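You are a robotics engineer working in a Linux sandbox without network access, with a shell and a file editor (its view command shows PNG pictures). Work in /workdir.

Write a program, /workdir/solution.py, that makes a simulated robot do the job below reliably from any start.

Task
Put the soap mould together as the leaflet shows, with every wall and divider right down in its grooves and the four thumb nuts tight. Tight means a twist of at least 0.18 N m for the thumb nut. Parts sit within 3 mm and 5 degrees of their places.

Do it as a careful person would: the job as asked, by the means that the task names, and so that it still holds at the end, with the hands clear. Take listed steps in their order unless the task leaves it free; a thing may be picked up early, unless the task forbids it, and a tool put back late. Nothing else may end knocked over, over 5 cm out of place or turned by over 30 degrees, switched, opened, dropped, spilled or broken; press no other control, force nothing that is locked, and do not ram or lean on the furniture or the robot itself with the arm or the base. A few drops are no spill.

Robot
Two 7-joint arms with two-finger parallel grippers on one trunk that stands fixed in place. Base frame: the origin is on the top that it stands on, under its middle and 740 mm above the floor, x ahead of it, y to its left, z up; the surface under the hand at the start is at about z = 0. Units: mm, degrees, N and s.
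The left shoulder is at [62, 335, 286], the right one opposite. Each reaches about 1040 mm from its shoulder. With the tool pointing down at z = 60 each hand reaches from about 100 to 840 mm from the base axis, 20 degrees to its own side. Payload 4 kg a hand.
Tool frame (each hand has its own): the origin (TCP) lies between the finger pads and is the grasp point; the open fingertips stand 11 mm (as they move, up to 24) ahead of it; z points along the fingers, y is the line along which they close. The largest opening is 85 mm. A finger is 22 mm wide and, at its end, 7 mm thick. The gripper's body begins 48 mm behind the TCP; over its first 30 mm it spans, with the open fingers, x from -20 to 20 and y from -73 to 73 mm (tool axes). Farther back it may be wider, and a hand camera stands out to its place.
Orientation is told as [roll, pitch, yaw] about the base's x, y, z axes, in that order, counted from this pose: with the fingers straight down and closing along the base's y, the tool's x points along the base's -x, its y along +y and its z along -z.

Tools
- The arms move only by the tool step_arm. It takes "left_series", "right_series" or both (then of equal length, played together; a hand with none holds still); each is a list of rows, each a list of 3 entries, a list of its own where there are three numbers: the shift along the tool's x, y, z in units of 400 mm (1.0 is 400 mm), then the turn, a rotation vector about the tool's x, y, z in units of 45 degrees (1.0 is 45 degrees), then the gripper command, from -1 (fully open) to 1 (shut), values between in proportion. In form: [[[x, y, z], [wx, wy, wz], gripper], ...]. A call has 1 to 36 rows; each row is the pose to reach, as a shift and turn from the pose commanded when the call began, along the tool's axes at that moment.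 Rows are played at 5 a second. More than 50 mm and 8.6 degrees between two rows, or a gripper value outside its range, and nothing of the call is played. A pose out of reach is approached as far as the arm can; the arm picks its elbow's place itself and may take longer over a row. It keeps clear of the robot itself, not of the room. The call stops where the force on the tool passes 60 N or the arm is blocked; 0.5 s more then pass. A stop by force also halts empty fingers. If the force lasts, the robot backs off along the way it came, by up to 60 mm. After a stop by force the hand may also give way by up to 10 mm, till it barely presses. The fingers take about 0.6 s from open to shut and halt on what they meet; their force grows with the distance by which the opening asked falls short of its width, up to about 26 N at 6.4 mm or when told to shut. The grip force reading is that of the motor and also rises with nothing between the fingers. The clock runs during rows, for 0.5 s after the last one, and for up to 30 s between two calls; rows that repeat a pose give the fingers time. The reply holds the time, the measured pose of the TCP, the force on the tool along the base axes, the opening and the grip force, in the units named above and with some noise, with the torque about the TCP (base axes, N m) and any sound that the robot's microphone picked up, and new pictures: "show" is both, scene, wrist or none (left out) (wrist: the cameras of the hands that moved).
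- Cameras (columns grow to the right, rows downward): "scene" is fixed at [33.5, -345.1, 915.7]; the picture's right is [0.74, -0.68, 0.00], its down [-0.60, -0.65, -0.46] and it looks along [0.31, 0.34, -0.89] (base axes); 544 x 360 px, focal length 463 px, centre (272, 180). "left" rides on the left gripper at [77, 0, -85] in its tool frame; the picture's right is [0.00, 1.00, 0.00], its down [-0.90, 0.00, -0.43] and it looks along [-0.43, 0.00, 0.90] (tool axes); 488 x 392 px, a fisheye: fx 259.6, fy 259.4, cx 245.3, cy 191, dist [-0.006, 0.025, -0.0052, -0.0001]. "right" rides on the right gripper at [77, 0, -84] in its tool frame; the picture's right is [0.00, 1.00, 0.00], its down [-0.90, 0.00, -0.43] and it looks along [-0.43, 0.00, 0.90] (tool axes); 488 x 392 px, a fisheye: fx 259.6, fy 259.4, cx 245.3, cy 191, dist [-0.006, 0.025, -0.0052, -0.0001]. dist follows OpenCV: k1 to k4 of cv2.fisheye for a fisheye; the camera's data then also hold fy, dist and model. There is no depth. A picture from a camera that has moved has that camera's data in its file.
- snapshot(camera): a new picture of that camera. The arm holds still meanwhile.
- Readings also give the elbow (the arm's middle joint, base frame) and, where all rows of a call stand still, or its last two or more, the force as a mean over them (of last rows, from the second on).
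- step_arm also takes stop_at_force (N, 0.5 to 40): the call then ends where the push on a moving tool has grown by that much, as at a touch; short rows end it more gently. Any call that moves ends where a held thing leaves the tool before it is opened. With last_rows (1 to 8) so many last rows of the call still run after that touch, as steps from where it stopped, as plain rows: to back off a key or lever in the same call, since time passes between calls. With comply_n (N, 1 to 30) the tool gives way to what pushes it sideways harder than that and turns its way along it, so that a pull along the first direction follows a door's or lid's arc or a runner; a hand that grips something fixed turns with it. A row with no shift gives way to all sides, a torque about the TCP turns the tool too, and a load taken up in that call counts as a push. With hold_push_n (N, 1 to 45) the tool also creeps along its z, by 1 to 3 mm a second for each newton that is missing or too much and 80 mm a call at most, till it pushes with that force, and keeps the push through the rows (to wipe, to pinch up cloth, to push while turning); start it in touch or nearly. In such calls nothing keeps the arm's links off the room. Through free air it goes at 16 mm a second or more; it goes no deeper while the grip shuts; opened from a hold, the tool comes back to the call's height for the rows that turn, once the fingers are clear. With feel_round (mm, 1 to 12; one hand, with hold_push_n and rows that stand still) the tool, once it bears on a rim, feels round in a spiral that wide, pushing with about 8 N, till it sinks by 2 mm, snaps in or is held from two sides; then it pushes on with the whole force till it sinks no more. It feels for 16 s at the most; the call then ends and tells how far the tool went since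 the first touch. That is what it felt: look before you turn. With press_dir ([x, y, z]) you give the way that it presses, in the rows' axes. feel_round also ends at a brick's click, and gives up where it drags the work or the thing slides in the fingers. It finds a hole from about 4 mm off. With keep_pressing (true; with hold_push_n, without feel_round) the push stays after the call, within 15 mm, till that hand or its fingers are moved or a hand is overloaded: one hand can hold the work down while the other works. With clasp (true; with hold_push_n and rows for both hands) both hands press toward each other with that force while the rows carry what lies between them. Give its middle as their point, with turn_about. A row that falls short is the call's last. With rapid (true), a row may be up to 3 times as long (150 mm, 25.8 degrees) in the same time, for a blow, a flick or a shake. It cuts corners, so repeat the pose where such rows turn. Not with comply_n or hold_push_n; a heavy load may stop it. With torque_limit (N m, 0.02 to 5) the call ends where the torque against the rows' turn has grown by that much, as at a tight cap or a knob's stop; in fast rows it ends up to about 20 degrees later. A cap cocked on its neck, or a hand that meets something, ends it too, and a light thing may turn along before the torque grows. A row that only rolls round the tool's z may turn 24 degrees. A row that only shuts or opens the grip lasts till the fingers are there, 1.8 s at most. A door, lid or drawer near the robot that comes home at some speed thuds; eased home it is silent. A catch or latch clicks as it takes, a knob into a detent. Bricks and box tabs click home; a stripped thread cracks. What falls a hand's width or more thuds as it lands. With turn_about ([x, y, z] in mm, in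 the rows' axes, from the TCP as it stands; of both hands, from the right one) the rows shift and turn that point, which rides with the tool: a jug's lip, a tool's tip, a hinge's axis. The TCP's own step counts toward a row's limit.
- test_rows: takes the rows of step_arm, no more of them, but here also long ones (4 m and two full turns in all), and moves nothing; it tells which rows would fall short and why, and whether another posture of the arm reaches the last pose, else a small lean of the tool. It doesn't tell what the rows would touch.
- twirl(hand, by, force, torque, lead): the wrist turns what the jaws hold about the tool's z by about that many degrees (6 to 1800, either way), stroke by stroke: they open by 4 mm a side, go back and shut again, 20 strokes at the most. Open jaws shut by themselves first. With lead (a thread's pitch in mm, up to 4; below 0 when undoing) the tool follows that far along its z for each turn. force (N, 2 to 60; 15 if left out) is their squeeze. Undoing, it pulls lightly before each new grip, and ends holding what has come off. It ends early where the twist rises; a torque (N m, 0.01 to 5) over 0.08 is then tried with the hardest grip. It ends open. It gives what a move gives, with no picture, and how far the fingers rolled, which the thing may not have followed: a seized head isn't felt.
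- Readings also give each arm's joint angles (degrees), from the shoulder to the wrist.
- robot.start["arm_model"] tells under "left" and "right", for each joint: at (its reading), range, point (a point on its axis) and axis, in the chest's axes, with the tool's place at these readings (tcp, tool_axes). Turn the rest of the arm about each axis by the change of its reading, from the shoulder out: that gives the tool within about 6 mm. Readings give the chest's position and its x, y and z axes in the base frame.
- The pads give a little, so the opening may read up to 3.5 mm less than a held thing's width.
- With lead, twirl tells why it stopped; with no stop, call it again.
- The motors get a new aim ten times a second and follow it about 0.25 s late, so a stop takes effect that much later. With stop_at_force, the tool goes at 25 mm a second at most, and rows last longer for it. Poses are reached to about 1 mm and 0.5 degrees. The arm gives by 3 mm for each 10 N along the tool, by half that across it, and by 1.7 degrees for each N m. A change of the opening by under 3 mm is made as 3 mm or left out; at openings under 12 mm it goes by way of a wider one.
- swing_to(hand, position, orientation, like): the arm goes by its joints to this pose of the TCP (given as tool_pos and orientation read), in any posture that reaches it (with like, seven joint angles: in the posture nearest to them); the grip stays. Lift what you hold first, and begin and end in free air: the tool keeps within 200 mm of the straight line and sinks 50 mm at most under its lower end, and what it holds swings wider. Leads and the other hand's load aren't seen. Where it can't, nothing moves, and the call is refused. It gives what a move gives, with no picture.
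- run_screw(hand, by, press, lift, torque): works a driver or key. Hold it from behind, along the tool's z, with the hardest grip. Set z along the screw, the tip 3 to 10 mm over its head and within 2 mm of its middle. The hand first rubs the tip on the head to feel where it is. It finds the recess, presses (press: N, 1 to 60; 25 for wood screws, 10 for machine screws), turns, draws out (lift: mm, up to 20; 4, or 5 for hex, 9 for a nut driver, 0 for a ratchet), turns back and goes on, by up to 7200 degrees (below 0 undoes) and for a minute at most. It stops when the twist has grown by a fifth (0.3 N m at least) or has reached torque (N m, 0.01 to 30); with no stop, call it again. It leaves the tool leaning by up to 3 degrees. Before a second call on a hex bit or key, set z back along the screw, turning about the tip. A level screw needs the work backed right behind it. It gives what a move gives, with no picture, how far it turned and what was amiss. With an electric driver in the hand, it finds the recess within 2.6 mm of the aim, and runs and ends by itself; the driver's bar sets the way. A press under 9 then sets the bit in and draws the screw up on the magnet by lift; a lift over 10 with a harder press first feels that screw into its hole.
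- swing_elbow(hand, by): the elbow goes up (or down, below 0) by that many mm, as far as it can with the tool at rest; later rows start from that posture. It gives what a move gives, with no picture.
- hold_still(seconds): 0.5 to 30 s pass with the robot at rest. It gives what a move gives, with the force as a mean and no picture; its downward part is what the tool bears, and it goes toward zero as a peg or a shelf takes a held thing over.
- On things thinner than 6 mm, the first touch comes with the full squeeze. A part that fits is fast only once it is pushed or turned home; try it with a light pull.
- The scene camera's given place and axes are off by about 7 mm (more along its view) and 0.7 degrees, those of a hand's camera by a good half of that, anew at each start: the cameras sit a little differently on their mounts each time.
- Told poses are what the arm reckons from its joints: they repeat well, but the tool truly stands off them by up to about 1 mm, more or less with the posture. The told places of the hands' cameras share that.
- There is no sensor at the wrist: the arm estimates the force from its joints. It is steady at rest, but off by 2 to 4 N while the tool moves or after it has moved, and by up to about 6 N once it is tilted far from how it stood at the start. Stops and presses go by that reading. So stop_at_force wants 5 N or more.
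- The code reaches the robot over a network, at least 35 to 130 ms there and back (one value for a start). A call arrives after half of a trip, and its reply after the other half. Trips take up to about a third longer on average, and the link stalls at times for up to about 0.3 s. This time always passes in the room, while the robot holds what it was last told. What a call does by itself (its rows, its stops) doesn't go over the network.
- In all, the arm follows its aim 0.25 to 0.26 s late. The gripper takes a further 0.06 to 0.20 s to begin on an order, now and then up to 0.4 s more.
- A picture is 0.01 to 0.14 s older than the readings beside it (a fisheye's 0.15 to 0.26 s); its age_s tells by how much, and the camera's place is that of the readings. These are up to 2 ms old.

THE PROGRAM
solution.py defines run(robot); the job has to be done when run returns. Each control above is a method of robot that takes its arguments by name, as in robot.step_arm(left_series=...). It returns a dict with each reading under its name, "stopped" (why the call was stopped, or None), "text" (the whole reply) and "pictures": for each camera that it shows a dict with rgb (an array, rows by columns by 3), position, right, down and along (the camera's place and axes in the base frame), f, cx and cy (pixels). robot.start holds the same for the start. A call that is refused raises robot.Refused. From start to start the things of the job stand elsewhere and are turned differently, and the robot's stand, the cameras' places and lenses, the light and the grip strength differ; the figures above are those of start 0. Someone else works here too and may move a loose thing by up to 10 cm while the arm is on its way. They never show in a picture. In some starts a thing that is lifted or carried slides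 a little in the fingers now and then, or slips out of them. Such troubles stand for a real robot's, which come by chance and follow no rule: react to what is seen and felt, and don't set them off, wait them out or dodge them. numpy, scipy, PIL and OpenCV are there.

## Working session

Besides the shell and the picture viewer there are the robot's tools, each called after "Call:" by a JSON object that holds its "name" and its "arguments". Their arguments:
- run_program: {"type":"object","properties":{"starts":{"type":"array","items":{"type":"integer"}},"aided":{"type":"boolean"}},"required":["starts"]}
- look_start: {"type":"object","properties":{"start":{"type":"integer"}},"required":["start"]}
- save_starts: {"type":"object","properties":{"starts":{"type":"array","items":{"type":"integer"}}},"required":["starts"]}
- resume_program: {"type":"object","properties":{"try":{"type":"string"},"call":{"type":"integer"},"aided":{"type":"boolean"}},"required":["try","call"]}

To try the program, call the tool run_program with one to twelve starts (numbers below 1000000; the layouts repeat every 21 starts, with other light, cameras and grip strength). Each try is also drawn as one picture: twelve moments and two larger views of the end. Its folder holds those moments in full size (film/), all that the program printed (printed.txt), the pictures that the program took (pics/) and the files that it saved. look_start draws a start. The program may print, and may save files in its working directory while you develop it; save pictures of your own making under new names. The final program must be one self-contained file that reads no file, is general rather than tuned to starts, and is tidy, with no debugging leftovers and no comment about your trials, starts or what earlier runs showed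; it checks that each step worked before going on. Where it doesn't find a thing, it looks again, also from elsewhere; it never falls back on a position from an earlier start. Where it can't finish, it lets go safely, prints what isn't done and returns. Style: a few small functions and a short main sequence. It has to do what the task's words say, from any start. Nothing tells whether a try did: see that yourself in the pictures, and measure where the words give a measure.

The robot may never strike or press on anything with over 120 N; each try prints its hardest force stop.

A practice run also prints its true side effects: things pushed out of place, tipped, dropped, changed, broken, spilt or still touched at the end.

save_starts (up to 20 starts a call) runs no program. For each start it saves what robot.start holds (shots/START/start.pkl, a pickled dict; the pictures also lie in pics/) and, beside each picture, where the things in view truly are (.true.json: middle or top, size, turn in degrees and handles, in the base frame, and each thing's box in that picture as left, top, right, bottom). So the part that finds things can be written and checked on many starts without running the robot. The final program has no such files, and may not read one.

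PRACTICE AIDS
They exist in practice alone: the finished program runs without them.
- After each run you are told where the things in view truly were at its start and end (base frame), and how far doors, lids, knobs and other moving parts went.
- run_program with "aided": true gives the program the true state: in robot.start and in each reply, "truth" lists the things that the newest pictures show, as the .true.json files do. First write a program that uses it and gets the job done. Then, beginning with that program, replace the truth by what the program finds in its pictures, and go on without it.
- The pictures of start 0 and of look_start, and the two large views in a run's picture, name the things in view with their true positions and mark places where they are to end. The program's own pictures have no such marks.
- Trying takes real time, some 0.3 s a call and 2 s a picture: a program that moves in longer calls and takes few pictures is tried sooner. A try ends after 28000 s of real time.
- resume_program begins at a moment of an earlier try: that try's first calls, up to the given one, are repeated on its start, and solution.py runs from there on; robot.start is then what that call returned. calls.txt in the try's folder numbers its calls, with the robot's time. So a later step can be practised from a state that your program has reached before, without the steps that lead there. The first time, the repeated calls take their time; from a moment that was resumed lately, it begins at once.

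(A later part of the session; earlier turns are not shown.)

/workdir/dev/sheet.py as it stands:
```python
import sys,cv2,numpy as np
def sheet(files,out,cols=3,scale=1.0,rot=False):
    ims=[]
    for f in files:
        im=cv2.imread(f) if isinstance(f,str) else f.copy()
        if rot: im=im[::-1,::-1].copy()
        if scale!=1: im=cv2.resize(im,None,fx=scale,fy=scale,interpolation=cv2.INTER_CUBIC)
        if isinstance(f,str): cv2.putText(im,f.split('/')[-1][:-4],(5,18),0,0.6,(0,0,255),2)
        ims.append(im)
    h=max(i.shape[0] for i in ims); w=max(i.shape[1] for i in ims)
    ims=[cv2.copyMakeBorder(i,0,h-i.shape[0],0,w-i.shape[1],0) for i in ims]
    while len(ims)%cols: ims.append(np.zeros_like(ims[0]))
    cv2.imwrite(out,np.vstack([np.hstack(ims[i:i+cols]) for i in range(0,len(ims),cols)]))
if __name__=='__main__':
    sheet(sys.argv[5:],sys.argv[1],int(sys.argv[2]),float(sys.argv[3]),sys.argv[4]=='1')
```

```bash
cd /workdir; ls; ls src dev runs; cat src/a_geometry.py; cat src/b_shapes.py
```

```text
dev
pics
runs
shots
solution.py
src
start0
v
dev:
cal0.py
cal1.py
cal13.pkl
cal5.pkl
col1.py
geo.py
hand1.py
hand2.py
look1.py
mini.py
off.py
p1.py
s1.py
s2.py
sheet.py
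showlog.py
t1.py
t2.py
t3.py
t4.py
thead.py

runs:
003_start13
004_start1
005_start1
006_start13
006_start5
007_start13
008_start1
008_start12
008_start16
008_start17
008_start2
008_start34
008_start36
008_start55
008_start6
008_start7
009_start1
009_start15
009_start16
009_start2
009_start3
010_start0
010_start14
010_start18
010_start19
010_start2
010_start3
010_start4
010_start6
010_start7
010_start9

src:
a_geometry.py
b_shapes.py
c_vision.py
"""Assembles the soap mould: walls, dividers, clamp bars and thumb nuts, in the leaflet's order.

Lengths are in mm and angles in degrees. A pose is a 4 x 4 matrix in the robot's base frame.
"""
from functools import cached_property
from itertools import product

import cv2
import numpy as np
from numpy.linalg import inv, norm
from scipy.spatial.transform import Rotation

BOARD_Z, RIM_Z, ROD_Z = 9.0, 27.0, 97.0
CARRY_Z = 165.0
DOWN = np.diag([-1.0, 1.0, -1.0, 1.0])
RANDOM = np.random.default_rng(0)


# ---------------------------------------------------------------- poses

def twist(d):
    """The pose (or poses) given by a shift and a rotation vector."""
    d = np.asarray(d, float)
    T = np.tile(np.eye(4), d.shape[:-1] + (1, 1))
    T[..., :3, :3] = Rotation.from_rotvec(d[..., 3:].reshape(-1, 3), degrees=True).as_matrix().reshape(T[..., :3, :3].shape)
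    T[..., :3, 3] = d[..., :3]
    return T


def untwist(T):
    return np.r_[T[:3, 3], Rotation.from_matrix(T[:3, :3]).as_rotvec(degrees=True)]


def at(x=0.0, y=0.0, z=0.0, yaw=0.0):
    return twist([x, y, z, 0, 0, yaw])


def turned(x=0.0, y=0.0, z=0.0):
    return twist([0, 0, 0, x, y, z])


def apply(T, points):
    return np.asarray(points) @ T[..., :3, :3].swapaxes(-1, -2) + (T[:3, 3] if T.ndim == 2 else T[:, None, :3, 3])


def heading(T):
    return np.degrees(np.arctan2(T[1, 0], T[0, 0]))


def tilt(T):
    return np.degrees(np.arccos(np.clip(T[2, 2], -1, 1)))


def distance(A, B):
    return norm(A[:3, 3] - B[:3, 3])


def raised(T, height):
    return at(z=max(0.0, height - T[2, 3])) @ T


# ---------------------------------------------------------------- what the parts look like

# Lowest and highest log(red / green), log(green / blue) and log(green), taken relative to the board.
COLOURS = np.array([
    [(0.05, -0.02, 0.3), (0.26, 0.19, 1.6)],     # white liner
    [(0.22, 0.26, -1.0), (0.42, 0.58, 1.1)],     # pale wood
    [(0.42, 0.40, -1.2), (0.68, 0.78, 0.4)],     # orange wood
    [(0.20, 0.08, -2.0), (0.60, 0.45, -0.05)],   # dark wood
    [(-0.50, 0.00, -1.6), (-0.12, 0.22, 0.8)],   # green
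    [(0.28, -0.12, -1.3), (0.70, 0.08, 0.8)],    # pink
    [(0.10, 0.75, -1.2), (0.65, 1.80, 1.0)],     # brass
])
WHITE, PALE, ORANGE, DARK, GREEN, PINK, BRASS = range(len(COLOURS))


class Shape:
    """Solid boxes, and points along the edges, each with the step to the next and its two faces (normal times width)."""

    def __init__(self, name, size=(0, 0, 0), colour=WHITE, boxes=()):
        self.name, self.size, self.colour = name, np.array(size, float), colour
        self.boxes = np.array(boxes, float).reshape(-1, 2, 3)
        self.edges, self.colours = np.zeros((0, 4, 3)), np.zeros(0, int)

    def add_edge(self, a, b, face, other, colour=None):
        a, b = np.array(a, float), np.array(b, float)
        length = norm(b - a)
        n = max(1, round(length / (5.0 if length > 30 else 1.5)))
        edges = [(a + (b - a) * (i + 1) / (n + 1), (b - a) / n, face, other) for i in range(n)]
        self.edges = np.r_[self.edges, edges]
        self.colours = np.r_[self.colours, [self.colour if colour is None else colour] * n]

    def add_prism(self, corners, heights, width, colour=None, upright=True):
        """The edges round corners that run anticlockwise (clockwise for a hole), at the top and the bottom."""
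        corners = np.array(corners, float)
        sides = np.roll(corners, -1, 0) - corners
        faces = np.c_[sides[:, 1], -sides[:, 0], np.zeros(len(sides))]
        for i, (a, side, face) in enumerate(zip(corners, sides, faces)):
            for z, up in zip(heights, (1, -1)):
                self.add_edge([*a, z], [*(a + side), z], [0, 0, up * width], face / norm(face) * max(1.0, np.ptp(heights)), colour)
            if upright and np.cross(faces[i - 1], face)[2] > 0:
                self.add_edge([*a, heights[0]], [*a, heights[1]], face, faces[i - 1], colour)

    def placed(self, T):
        """The boxes and edges in other axes, turned by right angles."""
        edges = self.edges @ T[:3, :3].T
        edges[:, 0] += T[:3, 3]
        return np.sort(apply(T, self.boxes), axis=1), edges

    def take_in(self, other, slot):
        boxes, edges = other.placed(slot)
        top = edges[:, 0, 2] > boxes[:, 1, 2].max() - 2
        self.boxes, self.edges = np.r_[self.boxes, boxes], np.r_[self.edges, edges[top]]
        self.colours = np.r_[self.colours, other.colours[top]]


def rectangle(a, b):
    return [(-a, -b), (a, -b), (a, b), (-a, b)]


def circle(x, radius, n):
    return [(x + radius * np.cos(a), radius * np.sin(a)) for a in np.arange(n) / abs(n) * 2 * np.pi]


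def plate(name, size, colour, notches, depth, facing=0):
    """A plate with notches (place, width) in its +y face or, facing 90 or -90, in its top or bottom."""
    a, b, c = np.abs(apply(turned(x=facing), size)) / 2
    cuts = [-a, *[x + side * width / 2 for x, width in notches for side in (-1, 1)], a]
    teeth = list(zip(cuts[::2], cuts[1::2]))
    shape = Shape(name, size, colour, [((-a, -b, -c), (a, b - depth, c))] + [((x0, b - depth - 1, -c), (x1, b, c)) for x0, x1 in teeth])
    outline = [p for x0, x1 in teeth[::-1] for p in ((x1, b - depth), (x1, b), (x0, b), (x0, b - depth))]
    shape.add_prism([(-a, -b), (a, -b)] + outline[1:-1], (c, -c), 2 * b)
    shape.boxes, shape.edges = shape.placed(turned(x=facing))
    point, along = shape.edges[:, 0], shape.edges[:, 1]
    point[(point[:, 2] > size[2] / 2 - 0.1) & (abs(along[:, 1]) > 0.1) & (abs(point[:, 0]) < a - 1), 2] -= 1.5  # chamfers
    return shape


def clamp_bar():
    shape = Shape("clamp bar", (216, 24, 12), DARK, [((-108, -12, -6), (108, 12, 6))])
    shape.add_prism(rectangle(108, 12), (6, -6), 24)
    for x in (-94, 94):
        shape.add_prism(circle(x, 4.0, 16)[::-1], (6, -6), 8, upright=False)
    return shape


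def thumb_nut():
    shape = Shape("thumb nut", (28, 28, 16), BRASS, [((-12.5, -6, -8), (12.5, 6, 8)), ((-6, -12.5, -8), (6, 12.5, 8)), ((-9.7, -9.7, -8), (9.7, 9.7, 8))])
    shape.add_prism(circle(0, 14.0, 32), (8, -8), 28, upright=False)
    shape.add_prism(circle(0, 3.3, 12)[::-1], (8, -8), 10, upright=False)
    return shape


RODS = [(94, 104), (94, -104), (-94, 104), (-94, -104)]


def mould_base():
    """The origin is the middle of the liner, level with the rim."""
    rods = [((x - 3, y - 3, 0), (x + 3, y + 3, ROD_Z - RIM_Z)) for x, y in RODS]
    shape = Shape("base", (220, 270, 0), WHITE, [((-110, -135, BOARD_Z - RIM_Z), (110, 135, 0))] + rods)
    shape.add_prism(rectangle(63.4, 97.4), (0,), 100, upright=False)
    shape.add_prism(rectangle(110, 135), (0,), 30, PALE, upright=False)
    return shape


def fingertips(opening):
    """How far the fingertips stand ahead of the tool's origin."""
    return 24 - 13 * (max(opening, 0) / 85) ** 2.4


def gripper(opening):
    tip, y = fingertips(opening), max(opening, 0) / 2
    finger = np.array([((-11, y, tip - 7), (11, y + 7, tip)), ((-11, y, tip - 41), (11, y + 13, tip - 6)),
                       ((-14, y, tip - 53), (14, y + 30, tip - 40)), ((-20, min(y, 10 + y / 3), -55), (20, min(73, y + 42), tip - 52))])
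    body = [((-20, -73, -100), (20, 73, -50)), ((-40, -40, -160), (40, 40, -99)), ((-48, -48, -350), (48, 48, -159)), ((40, -15, -125), (100, 15, -78))]
    return Shape("hand", boxes=[*finger, *np.sort(finger * [1, -1, 1], axis=1), *body])


def clearance(boxes, poses, solids):
    """For each pose of the boxes, a lower bound of their distance from the solids; below zero where they overlap."""
    gaps = np.full(len(poses), np.inf)
    middle, half = boxes.mean(1), np.ptp(boxes, axis=1) / 2
    for shape, T in solids:
        local = inv(T) @ poses
        own, other = local[:, :3, :3].swapaxes(1, 2), np.broadcast_to(np.eye(3), (len(poses), 3, 3))
        axes = np.concatenate([own, other, np.cross(own[:, :, None], other[:, None]).reshape(-1, 9, 3)], 1)
        length = norm(axes, axis=2, keepdims=True)
        axes = np.where(length > 0.05, axes / (length + 1e-9), [0, 0, 1]).swapaxes(1, 2)
        places, reaches = apply(local, middle) @ axes, half @ abs(own @ axes)
        for low, high in shape.boxes:
            apart = abs(places - ((low + high) / 2 @ axes)[:, None]) - reaches - ((high - low) / 2 @ abs(axes))[:, None]
            gaps = np.minimum(gaps, apart.max(2).min(1))
    return gaps


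LONG_WALL = plate("long wall", (246, 14, 50), PALE, [(-104, 12.8), (-50, 4.8), (0, 4.8), (50, 4.8), (104, 12.8)], 4)
END_WALL = plate("end wall", (135, 12, 50), ORANGE, [(0, 4.8)], 4)
LONG_DIVIDER = plate("long divider", (203, 4, 42), GREEN, [(-50, 4.8), (0, 4.8), (50, 4.8)], 21, 90)
SHORT_DIVIDER = plate("short divider", (135, 4, 42), PINK, [(0, 4.8)], 21, -90)
BAR, NUT = clamp_bar(), thumb_nut()
```

```bash
cd /workdir; cat src/c_vision.py; cat dev/hand2.py
```

```text
# ---------------------------------------------------------------- finding things in pictures

class View:
    """A picture from a hand's camera."""

    def __init__(self, picture, hand):
        self.data, self.hand, self.rgb = picture, hand, picture["rgb"]
        self.told = camera_pose(picture)
        self.tool, self.opening = self.told @ inv(hand.camera), hand.opening

    @property
    def pose(self):
        return self.told @ self.hand.mount

    def spread(self, angle):
        return angle * np.polyval([*self.data["dist"][::-1], 1], angle ** 2).astype(angle.dtype)

    def pixels(self, points):
        """Where points that are given in the camera's axes fall in the picture."""
        r = np.hypot(points[..., 0], points[..., 1]) + 1e-6
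        gain = self.spread(np.arctan2(r, points[..., 2])) / r
        d = self.data
        return np.stack([d["f"] * gain * points[..., 0] + d["cx"], d["fy"] * gain * points[..., 1] + d["cy"]], -1)

    def project(self, points):
        return self.pixels(apply(inv(self.pose), points))

    def rays(self, pixels):
        xy = (pixels - [self.data["cx"], self.data["cy"]]) / [self.data["f"], self.data["fy"]]
        r, table = norm(xy, axis=-1, keepdims=True) + 1e-9, np.linspace(0, 1.5, 150)
        angle = np.interp(r, self.spread(table), table)
        return np.concatenate([xy / r * np.sin(angle), np.cos(angle)], -1) @ self.pose[:3, :3].T

    def inside(self, pixels):
        off = pixels - np.float32(self.rgb.shape[1::-1]) / 2
        return (abs(off[..., 0]) < self.rgb.shape[1] / 2 - 5) & (abs(off[..., 1]) < self.rgb.shape[0] / 2 - 5) & ((off ** 2).sum(-1) < 275 ** 2)

    def cast(self, rays, solids):
        """How many of its own lengths each ray goes before it meets a solid or the hand."""
        nearest = np.full(len(rays), np.inf)
        for shape, T in [*solids, (gripper(self.opening), self.tool)]:
            eye, local = apply(inv(T), self.pose[:3, 3]), (rays @ T[:3, :3] + 1e-9).T
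            for low, high in shape.boxes:
                a, b = (low + 0.3 - eye)[:, None] / local, (high - 0.3 - eye)[:, None] / local
                near, far = np.minimum(a, b).max(0), np.maximum(a, b).min(0)
                nearest = np.where((0 < near) & (near < far), np.minimum(near, nearest), nearest)
        return nearest

    def depths(self, solids):
        """The distance to the solids, for each block of 4 x 4 pixels."""
        grid = np.stack(np.meshgrid(np.arange(1.5, self.rgb.shape[1], 4), np.arange(1.5, self.rgb.shape[0], 4)), -1)
        return self.cast(self.rays(grid).reshape(-1, 3), solids).reshape(grid.shape[:2])

    def tints(self):
        r, g, b = np.log(cv2.GaussianBlur(self.rgb.astype(np.float32), (0, 0), 0.6) + 4).transpose(2, 0, 1)
        return np.stack([r - g, g - b, g], -1)

    @cached_property
    def colours(self):
        """For each colour, how well each pixel has it (0 to 255). In glare, pixels may be redder than they look."""
        tints = self.tints() - self.hand.board_tint
        glare = (self.rgb > 243) * np.float32([0.25, 0.6, 0.3])
        misses = [(np.maximum(low - tints - glare, tints - high) / [0.05, 0.06, 0.2]).max(-1) for low, high in COLOURS]
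        return np.uint8(255 * np.clip(1 - np.array(misses), 0, 1))

    @cached_property
    def outlines(self):
        """Which pixels lie on an edge, and which way the edge runs."""
        smooth = cv2.GaussianBlur(self.rgb.astype(np.float32), (0, 0), 0.8)
        dx, dy = (cv2.Sobel(smooth, cv2.CV_32F, i, 1 - i) for i in (1, 0))
        channel = (dx ** 2 + dy ** 2).argmax(-1)[..., None]
        dx, dy = (np.take_along_axis(d, channel, -1)[..., 0] for d in (dx, dy))
        return cv2.Canny(np.int16(dx), np.int16(dy), 22, 40, L2gradient=True) > 0, np.float16(np.arctan2(dx, -dy) % np.pi)

    @cached_property
    def edge_gaps(self):
        """For eight directions, the distance (in eighths of a pixel) to the nearest edge that runs that way."""
        edge, angle = self.outlines
        others = [~edge | (abs((angle - k * np.pi / 8 + np.pi / 2) % np.pi - np.pi / 2) > 0.33) for k in range(8)]
        return np.uint8([np.minimum(8 * cv2.distanceTransform(np.uint8(o), cv2.DIST_L2, 3), 255) for o in others])

    def trace(self, points, directions, reach):
        """The edge nearest to each point, to a fraction of a pixel: its place, its normal and its strength."""
        start = self.project(points)
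        along = self.project(points + directions) - start
        along /= norm(along, axis=1, keepdims=True) + 1e-9
        across = along[:, ::-1] * [-1, 1]
        steps = np.arange(-reach - 1, reach + 1.01, 0.25)
        lines = [np.float32(start[:, None] + across[:, None] * steps[:, None] + k * along[:, None]) for k in (-1.2, 0, 1.2)]
        profile = sum(cv2.remap(np.float32(self.rgb), line, None, cv2.INTER_CUBIC) for line in lines) / 3
        slope, steps = norm(profile[:, 4:] - profile[:, :-4], axis=2), steps[3:-3]
        before, here, after = slope[:, :-2], slope[:, 1:-1], slope[:, 2:]
        peaks = here * (here >= before) * (here >= after)
        best = np.arange(len(points)), (peaks * np.exp(-0.5 * (steps / reach) ** 2)).argmax(1)
        offset = steps[best[1]] + np.clip(0.125 * (before - after)[best] / ((before - 2 * here + after)[best] - 1e-9), -0.25, 0.25)
        return start + across * offset[:, None], across, peaks[best]


def camera_pose(picture):
    T = at(*picture["position"])
    T[:3, :3] = Rotation.from_matrix(np.transpose([picture[axis] for axis in ("right", "down", "along")])).as_matrix()
    return T


def face_widths(edges, eyes):
    """How wide, in pixels, the two faces at each edge point look from each eye; below zero for a face turned away."""
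    sight = eyes[..., None, :] - edges[:, 0]
    scale = 260 / (sight ** 2).sum(-1)
    return (sight * edges[:, 2]).sum(-1) * scale, (sight * edges[:, 3]).sum(-1) * scale


def match(shape, T, view, reach, solids):
    """The shape's edge points that are in sight, the edges found near them, and how far to trust each."""
    points, eye = apply(T, shape.edges[:, 0]), view.pose[:3, 3]
    widths = np.array(face_widths(shape.edges, apply(inv(T), eye)))
    seen = (widths.max(0) > 0) & view.inside(view.project(points))
    seen[seen] = view.cast(points[seen] - eye, [(shape, T), *solids]) > 0.995
    if not seen.any():
        return np.zeros((0, 3)), np.zeros((0, 2)), np.zeros((0, 2)), np.zeros(0), np.zeros(0)
    found, across, strength = view.trace(points[seen], shape.edges[seen, 1] @ T[:3, :3].T / 4, reach)
    crowded = ((widths > 0.5) & (widths < 2.5)).any(0)[seen]
    return shape.edges[seen, 0], found, across, np.where(crowded, 0.2, 1.0), np.clip((strength - 3) / 12, 0, 1)


def robust_solve(residuals, weights, spread, scale):
    x = np.zeros(len(spread))
    start = residuals(x)
    slopes = np.stack([(residuals(0.01 * e) - start) / 0.01 for e in np.eye(len(x))], 1)
    prior = np.diag(np.maximum(spread, 1e-5) ** -2.0)
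    for _ in range(8):
        w = weights / (1 + ((start + slopes @ x) / scale) ** 2)
        x = -np.linalg.solve(slopes.T @ (slopes * w[:, None]) + prior, slopes.T @ (w * start))
    return x, start + slopes @ x


def fit(shape, T, views, spread, solids=(), reaches=(3, 2, 1.5), calibrate=False):
    """Fits the pose, and if asked the camera's mount too, to the edges. Also tells what share of them was found."""
    hand, quality = views[0].hand, 0.0
    for reach in reaches:
        found = [match(shape, T, view, reach, solids) for view in views]
        trust, strength = (np.concatenate([m[i] for m in found]) for i in (3, 4))
        if len(trust) < 8:
            return T, 0.0

        def residuals(x):
            moved = [inv(view.pose @ twist(x[6:])) @ T @ twist(x[:6]) for view in views]
            return np.concatenate([((view.pixels(apply(M, m[0])) - m[1]) * m[2]).sum(1) for view, M, m in zip(views, moved, found)])

        x, left = robust_solve(residuals, trust * strength, np.r_[spread, np.repeat([5.0, 1.0], 3) * calibrate], reach / 4)
        T, quality = T @ twist(x[:6]), np.average(strength * (abs(left) < 0.8), weights=trust)
        if calibrate:
            hand.mount = hand.mount @ twist(x[6:])
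    return T, quality


def likeness(shape, poses, views, depths, blur, count=100):
    """How well the shape's edges and colours show at each pose: up to 1, and below 0 for poses that are belied."""
    length = np.cumsum(norm(shape.edges[:, 1], axis=1) ** 0.7)
    chosen = np.unique(np.searchsorted(length, np.linspace(0, length[-1], count)))
    edges, colours = np.float32(shape.edges[chosen]), shape.colours[chosen]
    widths = norm(edges[:, 2:], axis=2, keepdims=True)
    inset = (edges[:, 2:] / widths * np.minimum(3, widths[:, ::-1] / 2)).sum(1)
    points = np.concatenate([edges[:, 0], edges[:, 0] + edges[:, 1], edges[:, 0] - inset])
    total, seen = np.zeros((2, len(poses)))
    for view, depth in zip(views, depths):
        sight = view.pose[:3, 3] - poses[:, :3, 3]
        steep = sight[:, 2] / norm(sight, axis=1)
        i = np.flatnonzero(steep > 0.6)
        local = np.float32(inv(view.pose) @ poses[i])
        turn, shift = local[:, :3, :3], local[:, None, :3, 3]
        spots = points @ turn.swapaxes(1, 2) + shift
        pixel, ahead, inner = np.split(view.pixels(spots), 3, axis=1)
        faces = np.array(face_widths(edges, -(shift @ turn)[:, 0]))
        visible = (faces.max(0) > 0) & view.inside(pixel) & view.inside(inner)
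        (u, v), (iu, iv) = (np.moveaxis((p * visible[..., None] + 0.5).astype(int), -1, 0) for p in (pixel, inner))
        visible &= norm(spots[:, :len(edges)], axis=2) < depth[v // 4, u // 4] - 2
        way = np.rint(np.arctan2(ahead[..., 1] - pixel[..., 1], ahead[..., 0] - pixel[..., 0]) * 8 / np.pi).astype(int) % 8
        edge = 1 / (1 + (view.edge_gaps[way, v, u] / (8 * blur)) ** 2)
        colour = view.colours[colours, iv, iu] / 255
        weight = visible * np.where(faces.min(0) > 0, 0.4, 1.0) * steep[i, None] ** 3
        total[i] += (weight * (0.5 * colour + edge * (0.3 + 0.9 * colour) - 0.7)).sum(1)
        seen[i] += weight.sum(1)
    return total / (seen + 0.1 * len(edges))


def climb(shape, poses, views, depths, spread, rounds=12, tries=40):
    """Improves each pose by random steps that get smaller."""
    for blur, scale in zip(np.geomspace(4, 1.2, rounds), np.geomspace(1, 0.15, rounds)):
        size = (len(poses), tries, 6)
        steps = RANDOM.normal(size=size) * RANDOM.choice([0, 0.25, 1], size) * spread * scale
        steps[:, 0] = 0
        options = poses[:, None] @ twist(steps)
        scores = likeness(shape, options.reshape(-1, 4, 4), views, depths, blur).reshape(size[:2])
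        poses = options[np.arange(len(poses)), scores.argmax(1)]
    return poses, scores.max(1)


def guesses(shape, view, depth, stances):
    """Turns and shifts each stance so that one of its edges lies along an edge in the picture next to its colour."""
    edge, angle = view.outlines
    v, u = np.nonzero(edge & (cv2.dilate(view.colours[shape.colour], np.ones((5, 5))) > 200))
    pixels = np.c_[u, v]
    rays = view.rays(pixels)
    floor = view.pose[:3, 3] + rays * (view.pose[2, 3] / np.maximum(-rays[:, 2:], 0.01))
    usable = np.flatnonzero(view.inside(pixels) & (depth[v // 4, u // 4] > 100) & (norm(floor - view.pose[:3, 3], axis=1) < 1.5 * view.pose[2, 3]))
    if not len(usable):
        return stances[:0]
    i = RANDOM.choice(usable, len(stances))
    edges = RANDOM.choice(shape.edges[shape.colours == shape.colour], len(stances)) @ stances[:, :3, :3].swapaxes(1, 2)
    point, way = edges[:, 0] + stances[:, :3, 3], np.float32(angle[v[i], u[i]])
    here, ahead = (view.pose[:3, 3] + r * (point[:, 2:] - view.pose[2, 3]) / r[:, 2:] for r in (rays[i], view.rays(pixels[i] + np.c_[np.cos(way), np.sin(way)])))
    yaw = np.degrees(np.arctan2(*(ahead - here).T[1::-1]) - np.arctan2(*edges[:, 1].T[1::-1])) + RANDOM.choice([0, 180], len(i))
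    return twist(np.c_[here, np.zeros((len(i), 2)), yaw]) @ twist(np.c_[-point, np.zeros((len(i), 3))]) @ stances


def search(shape, views, solids, stances, spread, count=1):
    """The best poses of the shape among the known solids, at most count of them, each with its score."""
    depths = [view.depths(solids) for view in views]
    poses = np.concatenate([guesses(shape, view, depth, part) for view, depth, part in zip(views, depths, np.array_split(stances, len(views)))])
    poses = poses[np.argsort(-likeness(shape, poses, views, depths, 4, 40))[:600]]
    poses = poses[clearance(shape.boxes[:1], poses, solids) > -6]
    if not len(poses):
        return []
    poses = distinct(shape, poses, -np.arange(len(poses)), 6 + 4 * count, 0.4)[0]
    poses, scores = climb(shape, poses, views, depths, spread)
    return list(zip(*distinct(shape, poses, scores - (clearance(shape.boxes[:1], poses, solids) < -3), count, 0.7)))


def distinct(shape, poses, scores, count, apart):
    """The best poses that do not lie within one another."""
    chosen, free = [], np.ones(len(poses), bool)
    while free.any() and len(chosen) < count:
        chosen.append(np.flatnonzero(free)[scores[free].argmax()])
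        free &= (abs(apply(inv(poses[chosen[-1]]), poses[:, :3, 3])) > apart * np.maximum(shape.size, 20)).any(1)
    return poses[chosen], scores[chosen]


class Hand:
    def __init__(self, robot, side):
        self.robot, self.side = robot, side
        self.sense = 1 if side == "left" else -1
        self.shoulder = np.add(robot.start["chest position"], robot.start["arm_model"][side]["point"][1])
        self.mount, self.width = np.eye(4), 85.0
        self.read(robot.start)

    def read(self, reply):
        self.pose = at(*reply[self.side + "_tool_pos"]) @ DOWN
        self.pose[:3, :3] = Rotation.from_euler("xyz", reply[self.side + "_orientation"], degrees=True).as_matrix() @ DOWN[:3, :3]
        self.opening, self.aim, self.reply = reply[self.side + "_width"], self.pose, reply
        return reply["stopped"]

    def rows(self, poses, widths=None):
        rows, last = [], np.zeros(3)
        for T, width in zip(poses, widths or [self.width] * len(poses)):
            shift, turn = np.split(untwist(inv(self.aim) @ T), 2)
            last = min(turn, turn - 360 * turn / (norm(turn) + 1e-9), key=lambda t: norm(t - last))
            rows.append([list(shift / 400), list(last / 45), 1 - 2 * width / 85])
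        return {self.side + "_series": rows}

    def play(self, poses, **options):
        for i in range(0, len(poses), 36):
            if self.read(self.robot.step_arm(**self.rows(poses[i:i + 36]), **options)):
                return False
            lag = untwist(inv(self.pose) @ poses[i:i + 36][-1])
            if norm(lag) > 4:
                return False
            self.aim = self.pose @ twist(0.7 * lag)
        return True

    def wrist(self, T):
        return apply(T, [0, 0, -309.5]) - self.shoulder

    def roll(self, T):
        """How far the wrist is rolled from the middle of its range, where the camera faces outward."""
        x, y, _ = self.wrist(T)
        middle = 10 * self.sense - 5
        return (np.degrees(np.arctan2(y, x)) - heading(inv(twist(np.r_[0, 0, 0, lean(T)])) @ T @ DOWN) - middle) % 360 - 180 + middle

    def course(self, T):
        x, y, _ = self.wrist(T)
        return np.r_[T[:3, 3], lean(T), np.degrees(np.arctan2(y, x)) + 180 - self.roll(T)]

    def path(self, poses, step=45.0):
        out = []
        for a, b in zip(map(self.course, poses), map(self.course, poses[1:])):
            d = b - a
            if norm(d) > 1e-6:
                n = int(np.ceil(max(norm(d[:3]) / step, (norm(d[3:6]) + abs(d[6])) / 8.2)))
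                out += [twist(c[:6]) @ turned(z=c[6]) @ DOWN for c in np.linspace(a, b, n + 1)[1:]]
        return out or [poses[-1]]

    def move(self, *goals, step=45.0, **options):
        return self.play(self.path([self.aim, *goals], step), **options)

    def travel(self, goal, height=CARRY_Z):
        return self.move(raised(self.aim, height), raised(goal, height), goal)


def lean(T):
    axis = np.cross([0, 0, -1], T[:3, 2])
    return axis / (norm(axis) + 1e-12) * tilt(T @ DOWN)
```

```bash
cd /workdir; cat dev/off.py; cat dev/s1.py; cat dev/s2.py; cat dev/t4.py
```

```text
import sys,pickle,time,glob
sys.path.insert(0,'/workdir/dev')
for f in sorted(glob.glob('/workdir/src/[a-c]_*.py')): exec(compile(open(f).read(),f,'exec'))
from sheet import sheet
np.set_printoptions(suppress=True,linewidth=200,precision=2)
KIND={s.name:s for s in (LONG_WALL,END_WALL,LONG_DIVIDER,SHORT_DIVIDER,BAR,NUT)}
def truth_pose(t):
    yaw=t.get('yaw',0)+(90 if t['name'] in('clamp bar','mould base') else 0)
    if t['name']=='mould base': return at(*t['centre'][:2],RIM_Z,(yaw+90)%180-90)
    return at(*t['centre'],yaw)
def show(T): return np.r_[T[:3,3],heading(T),tilt(T)].round(1)
class H:
    def __init__(s,l): s.camera=inv(l['tool'])@camera_pose(l['pic']); s.mount=np.eye(4); s.opening=85
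def views_of(log):
    hands={}; out=[]
    for l in log:
        if 'pic' not in l or 'side' not in l: continue
        if l['side'] not in hands:
            ls=[m for m in log if m.get('side')==l['side']]; hands[l['side']]=h=H(l)
            h.camera=h.camera@twist(np.median([untwist(inv(h.camera)@inv(m['tool'])@camera_pose(m['pic'])) for m in ls],0))
            if 'mount' in ls[-1]: h.mount=ls[-1]['mount']
        h=hands[l['side']]; h.opening=l['opening']; v=View(l['pic'],h); v.l=l; v.tag=l['tag']; v.side=l['side']; out.append(v)
    for side,h in hands.items():
        t=np.concatenate([v.tints()[:200:4,::4].reshape(-1,3) for v in out if v.side==side][:6]); h.board_tint=np.median(t[(t[:,0]<-0.04)&(t[:,2]>3.7)],0)
    return hands,out
def draw(v,items,scale=1,solids=()):
    im=cv2.resize(v.rgb[...,::-1],None,fx=scale,fy=scale,interpolation=cv2.INTER_CUBIC)
    for k,(s,T) in enumerate(items):
        m=match(s,T,v,1.5,solids); p=v.project(apply(T,m[0]))
        for q,f,n,st in zip(p,m[1],m[2],m[4]):
            cv2.circle(im,tuple(np.int32((q+.5)*scale)),1 if scale>1 else 0,(0,255,0) if abs((q-f)@n)<.8 and st>.5 else (0,0,255),-1)
    return im
exec(open('/workdir/dev/off.py').read())
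for d in sys.argv[1:]:
    log=pickle.load(open(d+'/log.pkl','rb')); hands,vs=views_of(log); tr=log[0]['truth']
    sv=[v for v in vs if v.tag=='survey']; t0=time.time()
    B=mould_base()
    (base,sc),=search(B,sv,[],np.tile(at(z=RIM_Z),(1500,1,1)),np.array([10,10,0,0,0,4.]))
    tb=truth_pose([t for t in tr if t['name']=='mould base'][0]); out='%s base %s %.2f %.1fs'%(d,untwist(inv(tb)@base)[[0,1]],sc,time.time()-t0)
    for side in hands:
        base,q=fit(B,base,[v for v in vs if v.tag=='cal' and v.side==side],(20,20,0,0,0,10),reaches=(12,8,5,3,2,1.5),calibrate=True); out+=' | %s %.2f'%(untwist(inv(tb)@base)[[0,1]],q)
    print(out)
    for s,n,z in ((LONG_WALL,2,34),(END_WALL,2,34),(LONG_DIVIDER,1,30),(SHORT_DIVIDER,3,30),(BAR,2,25),(NUT,4,17)):
        t0=time.time(); res=search(s,sv,[(B,base)],np.tile(at(z=z),(4000,1,1)),np.array([s.size[0]/12+2,3,0,0,0,400/s.size[0]]),n+1); out=''
        for T,sc in res:
            t=min([t for t in tr if t['name']==s.name],key=lambda t:distance(truth_pose(t),T)); e=untwist(inv(truth_pose(t))@T)
            out+=' [%.2f %s]'%(sc,'%.0f %.0f %.0f'%(e[0],e[1],abs(e[5])) if s is not NUT else '%.0f t%d'%(norm(e[:2]),t['tilt']))
        print('  %-14s %.1fs'%(s.name,time.time()-t0),out)
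exec(open('/workdir/dev/off.py').read())
log=pickle.load(open(sys.argv[1]+'/log.pkl','rb')); hands,vs=views_of(log); tr=log[0]['truth']
B=mould_base(); base=truth_pose([t for t in tr if t['name']=='mould base'][0])
for side in hands: base,q=fit(B,base,[v for v in vs if v.tag=='cal' and v.side==side],(20,20,0,0,0,10),reaches=(12,8,5,3,2,1.5),calibrate=True)
sv=[v for v in vs if v.tag=='survey']; items=[(KIND[t['name']],truth_pose(t)) for t in tr if t['name'] in KIND]
pal=np.array([(255,255,255),(120,200,220),(0,100,255),(40,40,120),(0,200,0),(255,0,255),(0,255,255)])
ims=[]
for i in map(int,sys.argv[2:]):
    v=sv[i]; ims.append(draw(v,items,1,items))
    c=(pal[v.colours.argmax(0)]*(v.colours.max(0)[...,None]/255)).astype(np.uint8); ims.append(c)
    e=np.uint8(v.outlines[0])*255; ims.append(np.dstack([e,e,np.maximum(e,100*np.uint8(cv2.resize(np.uint8(v.depths(items+[(B,base)])<1000),None,fx=4,fy=4,interpolation=0)))]))
sheet(ims,'v/t.png',3,1)
print([h.board_tint for h in hands.values()])
import pickle,os
np.set_printoptions(suppress=True,linewidth=200,precision=2)
LOG=[]
def snap(h,tag):
    r=h.robot.snapshot(camera=h.side)
    h.read(h.robot.hold_still(seconds=0.5)) if tag=='never' else None
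    LOG.append(dict(tag=tag,pic=r['pictures'][h.side],tool=h.pose,opening=h.opening,side=h.side,truth=r.get('truth'),t=h.reply['t']))
def over(x,y,z,yaw,lead=12):
    return at(x,y,z,yaw)@at(77-(z+85-RIM_Z)*np.tan(np.radians(lead)))@DOWN
def run(robot):
  try:
    L,R=Hand(robot,'left'),Hand(robot,'right')
    b=[t for t in robot.start['truth'] if t['name']=='mould base'][0]['centre']
    LOG.append(dict(tag='start',truth=robot.start['truth']))
    def go(h,T,tag,rest=0):
        ok=h.travel(T)
        e=untwist(inv(T)@h.pose)
        for k in range(rest): h.play([T])
        print(tag,h.side,ok,e,untwist(inv(T)@h.pose),'roll %.0f j7 %.0f'%(h.roll(h.pose),h.sense*h.reply[h.side+'_joint angles'][6]),h.reply['t']); snap(h,tag)
    for h,st in ((L,((400,120),(250,210),(400,300),(250,390),(400,480))),(R,((250,30),(400,-60),(250,-150),(400,-240),(250,-330)))):
        for x,y in st: go(h,at(x,y,280,180)@DOWN,'survey')
    for h in (R,L):
        for yaw,dx,dy,z in ((180,0,-70*-h.sense*-1,190),(180,0,70*h.sense,150),(90,50,0,150),(20,0,0,190))[::1]:
            go(h,over(b[0]+dx,b[1]+dy,z,yaw*h.sense if yaw>20 else (20 if h is L else -10)),'cal',1)
            if z==150: 
                h.play([h.aim]); snap(h,'again')
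        go(h,at(380,480 if h is L else -330,280,180)@DOWN,'park')
    n=int(os.getcwd().split('start')[-1])
    if n%3==0:
        h=L; h.travel(at(400,200,250,60)@DOWN)
        for name,goal in (('long',at(420,150,250,290)@DOWN@turned(y=15)),('back',at(400,200,250,60)@DOWN)):
            try: print(name,h.robot.test_rows(**h.rows(h.path([h.aim,goal])[4::5]))['text'][:100],h.move(goal),h.reply['t'])
            except robot.Refused as e: print(name,'refused',e)
        T=h.aim
        for dz in (0,0.06):
            try:
                poses=[T@at(z=dz*i,yaw=-21.5*i) for i in [*range(1,13),12,12,*range(11,-1,-1),0,0]]
                print('stroke',dz,h.read(robot.step_arm(**h.rows(poses,[0]*12+[40]*14+[0]*2))),h.reply['t'],untwist(inv(T)@h.pose))
            except robot.Refused as e: print('stroke refused',dz,e)
  finally:
    pickle.dump(LOG,open('log.pkl','wb')); print(' '*1600)
```

View /workdir/start0/pics/000_scene.png

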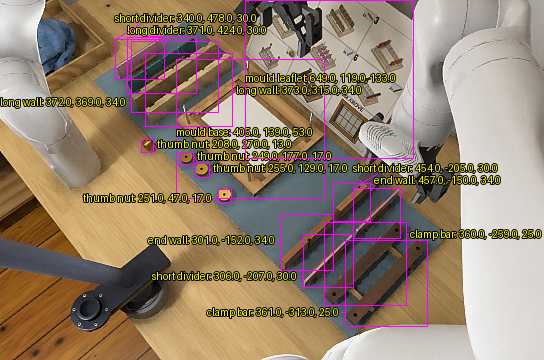

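```bash
cd /workdir; python3 dev/s2.py runs/010_start4 0 1 5; cat dev/sheet.py; cat dev/showlog.py
```

```text
[array([-0.06,  0.04,  4.69], dtype=float32), array([-0.1 , -0.01,  4.72], dtype=float32)]
import sys,cv2,numpy as np
def sheet(files,out,cols=3,scale=1.0,rot=False):
    ims=[]
    for f in files:
        im=cv2.imread(f) if isinstance(f,str) else f.copy()
        if rot: im=im[::-1,::-1].copy()
        if scale!=1: im=cv2.resize(im,None,fx=scale,fy=scale,interpolation=cv2.INTER_CUBIC)
        if isinstance(f,str): cv2.putText(im,f.split('/')[-1][:-4],(5,18),0,0.6,(0,0,255),2)
        ims.append(im)
    h=max(i.shape[0] for i in ims); w=max(i.shape[1] for i in ims)
    ims=[cv2.copyMakeBorder(i,0,h-i.shape[0],0,w-i.shape[1],0) for i in ims]
    while len(ims)%cols: ims.append(np.zeros_like(ims[0]))
    cv2.imwrite(out,np.vstack([np.hstack(ims[i:i+cols]) for i in range(0,len(ims),cols)]))
if __name__=='__main__':
    sheet(sys.argv[5:],sys.argv[1],int(sys.argv[2]),float(sys.argv[3]),sys.argv[4]=='1')
import sys,pickle; sys.path.insert(0,'/workdir/dev')
from sheet import *
log=pickle.load(open(sys.argv[1]+'/log.pkl','rb'))
if len(sys.argv)==2: print([(i,l['tag']) for i,l in enumerate(log)])
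else:
    ims=[]
    for i in map(int,sys.argv[4:]):
        im=log[i]['pic']['rgb'][...,::-1].copy(); cv2.putText(im,'%d %s'%(i,log[i]['tag']),(5,18),0,0.6,(0,0,255),2); ims.append(im)
    sheet(ims,'/workdir/v/t.png',int(sys.argv[2]),float(sys.argv[3]))
```

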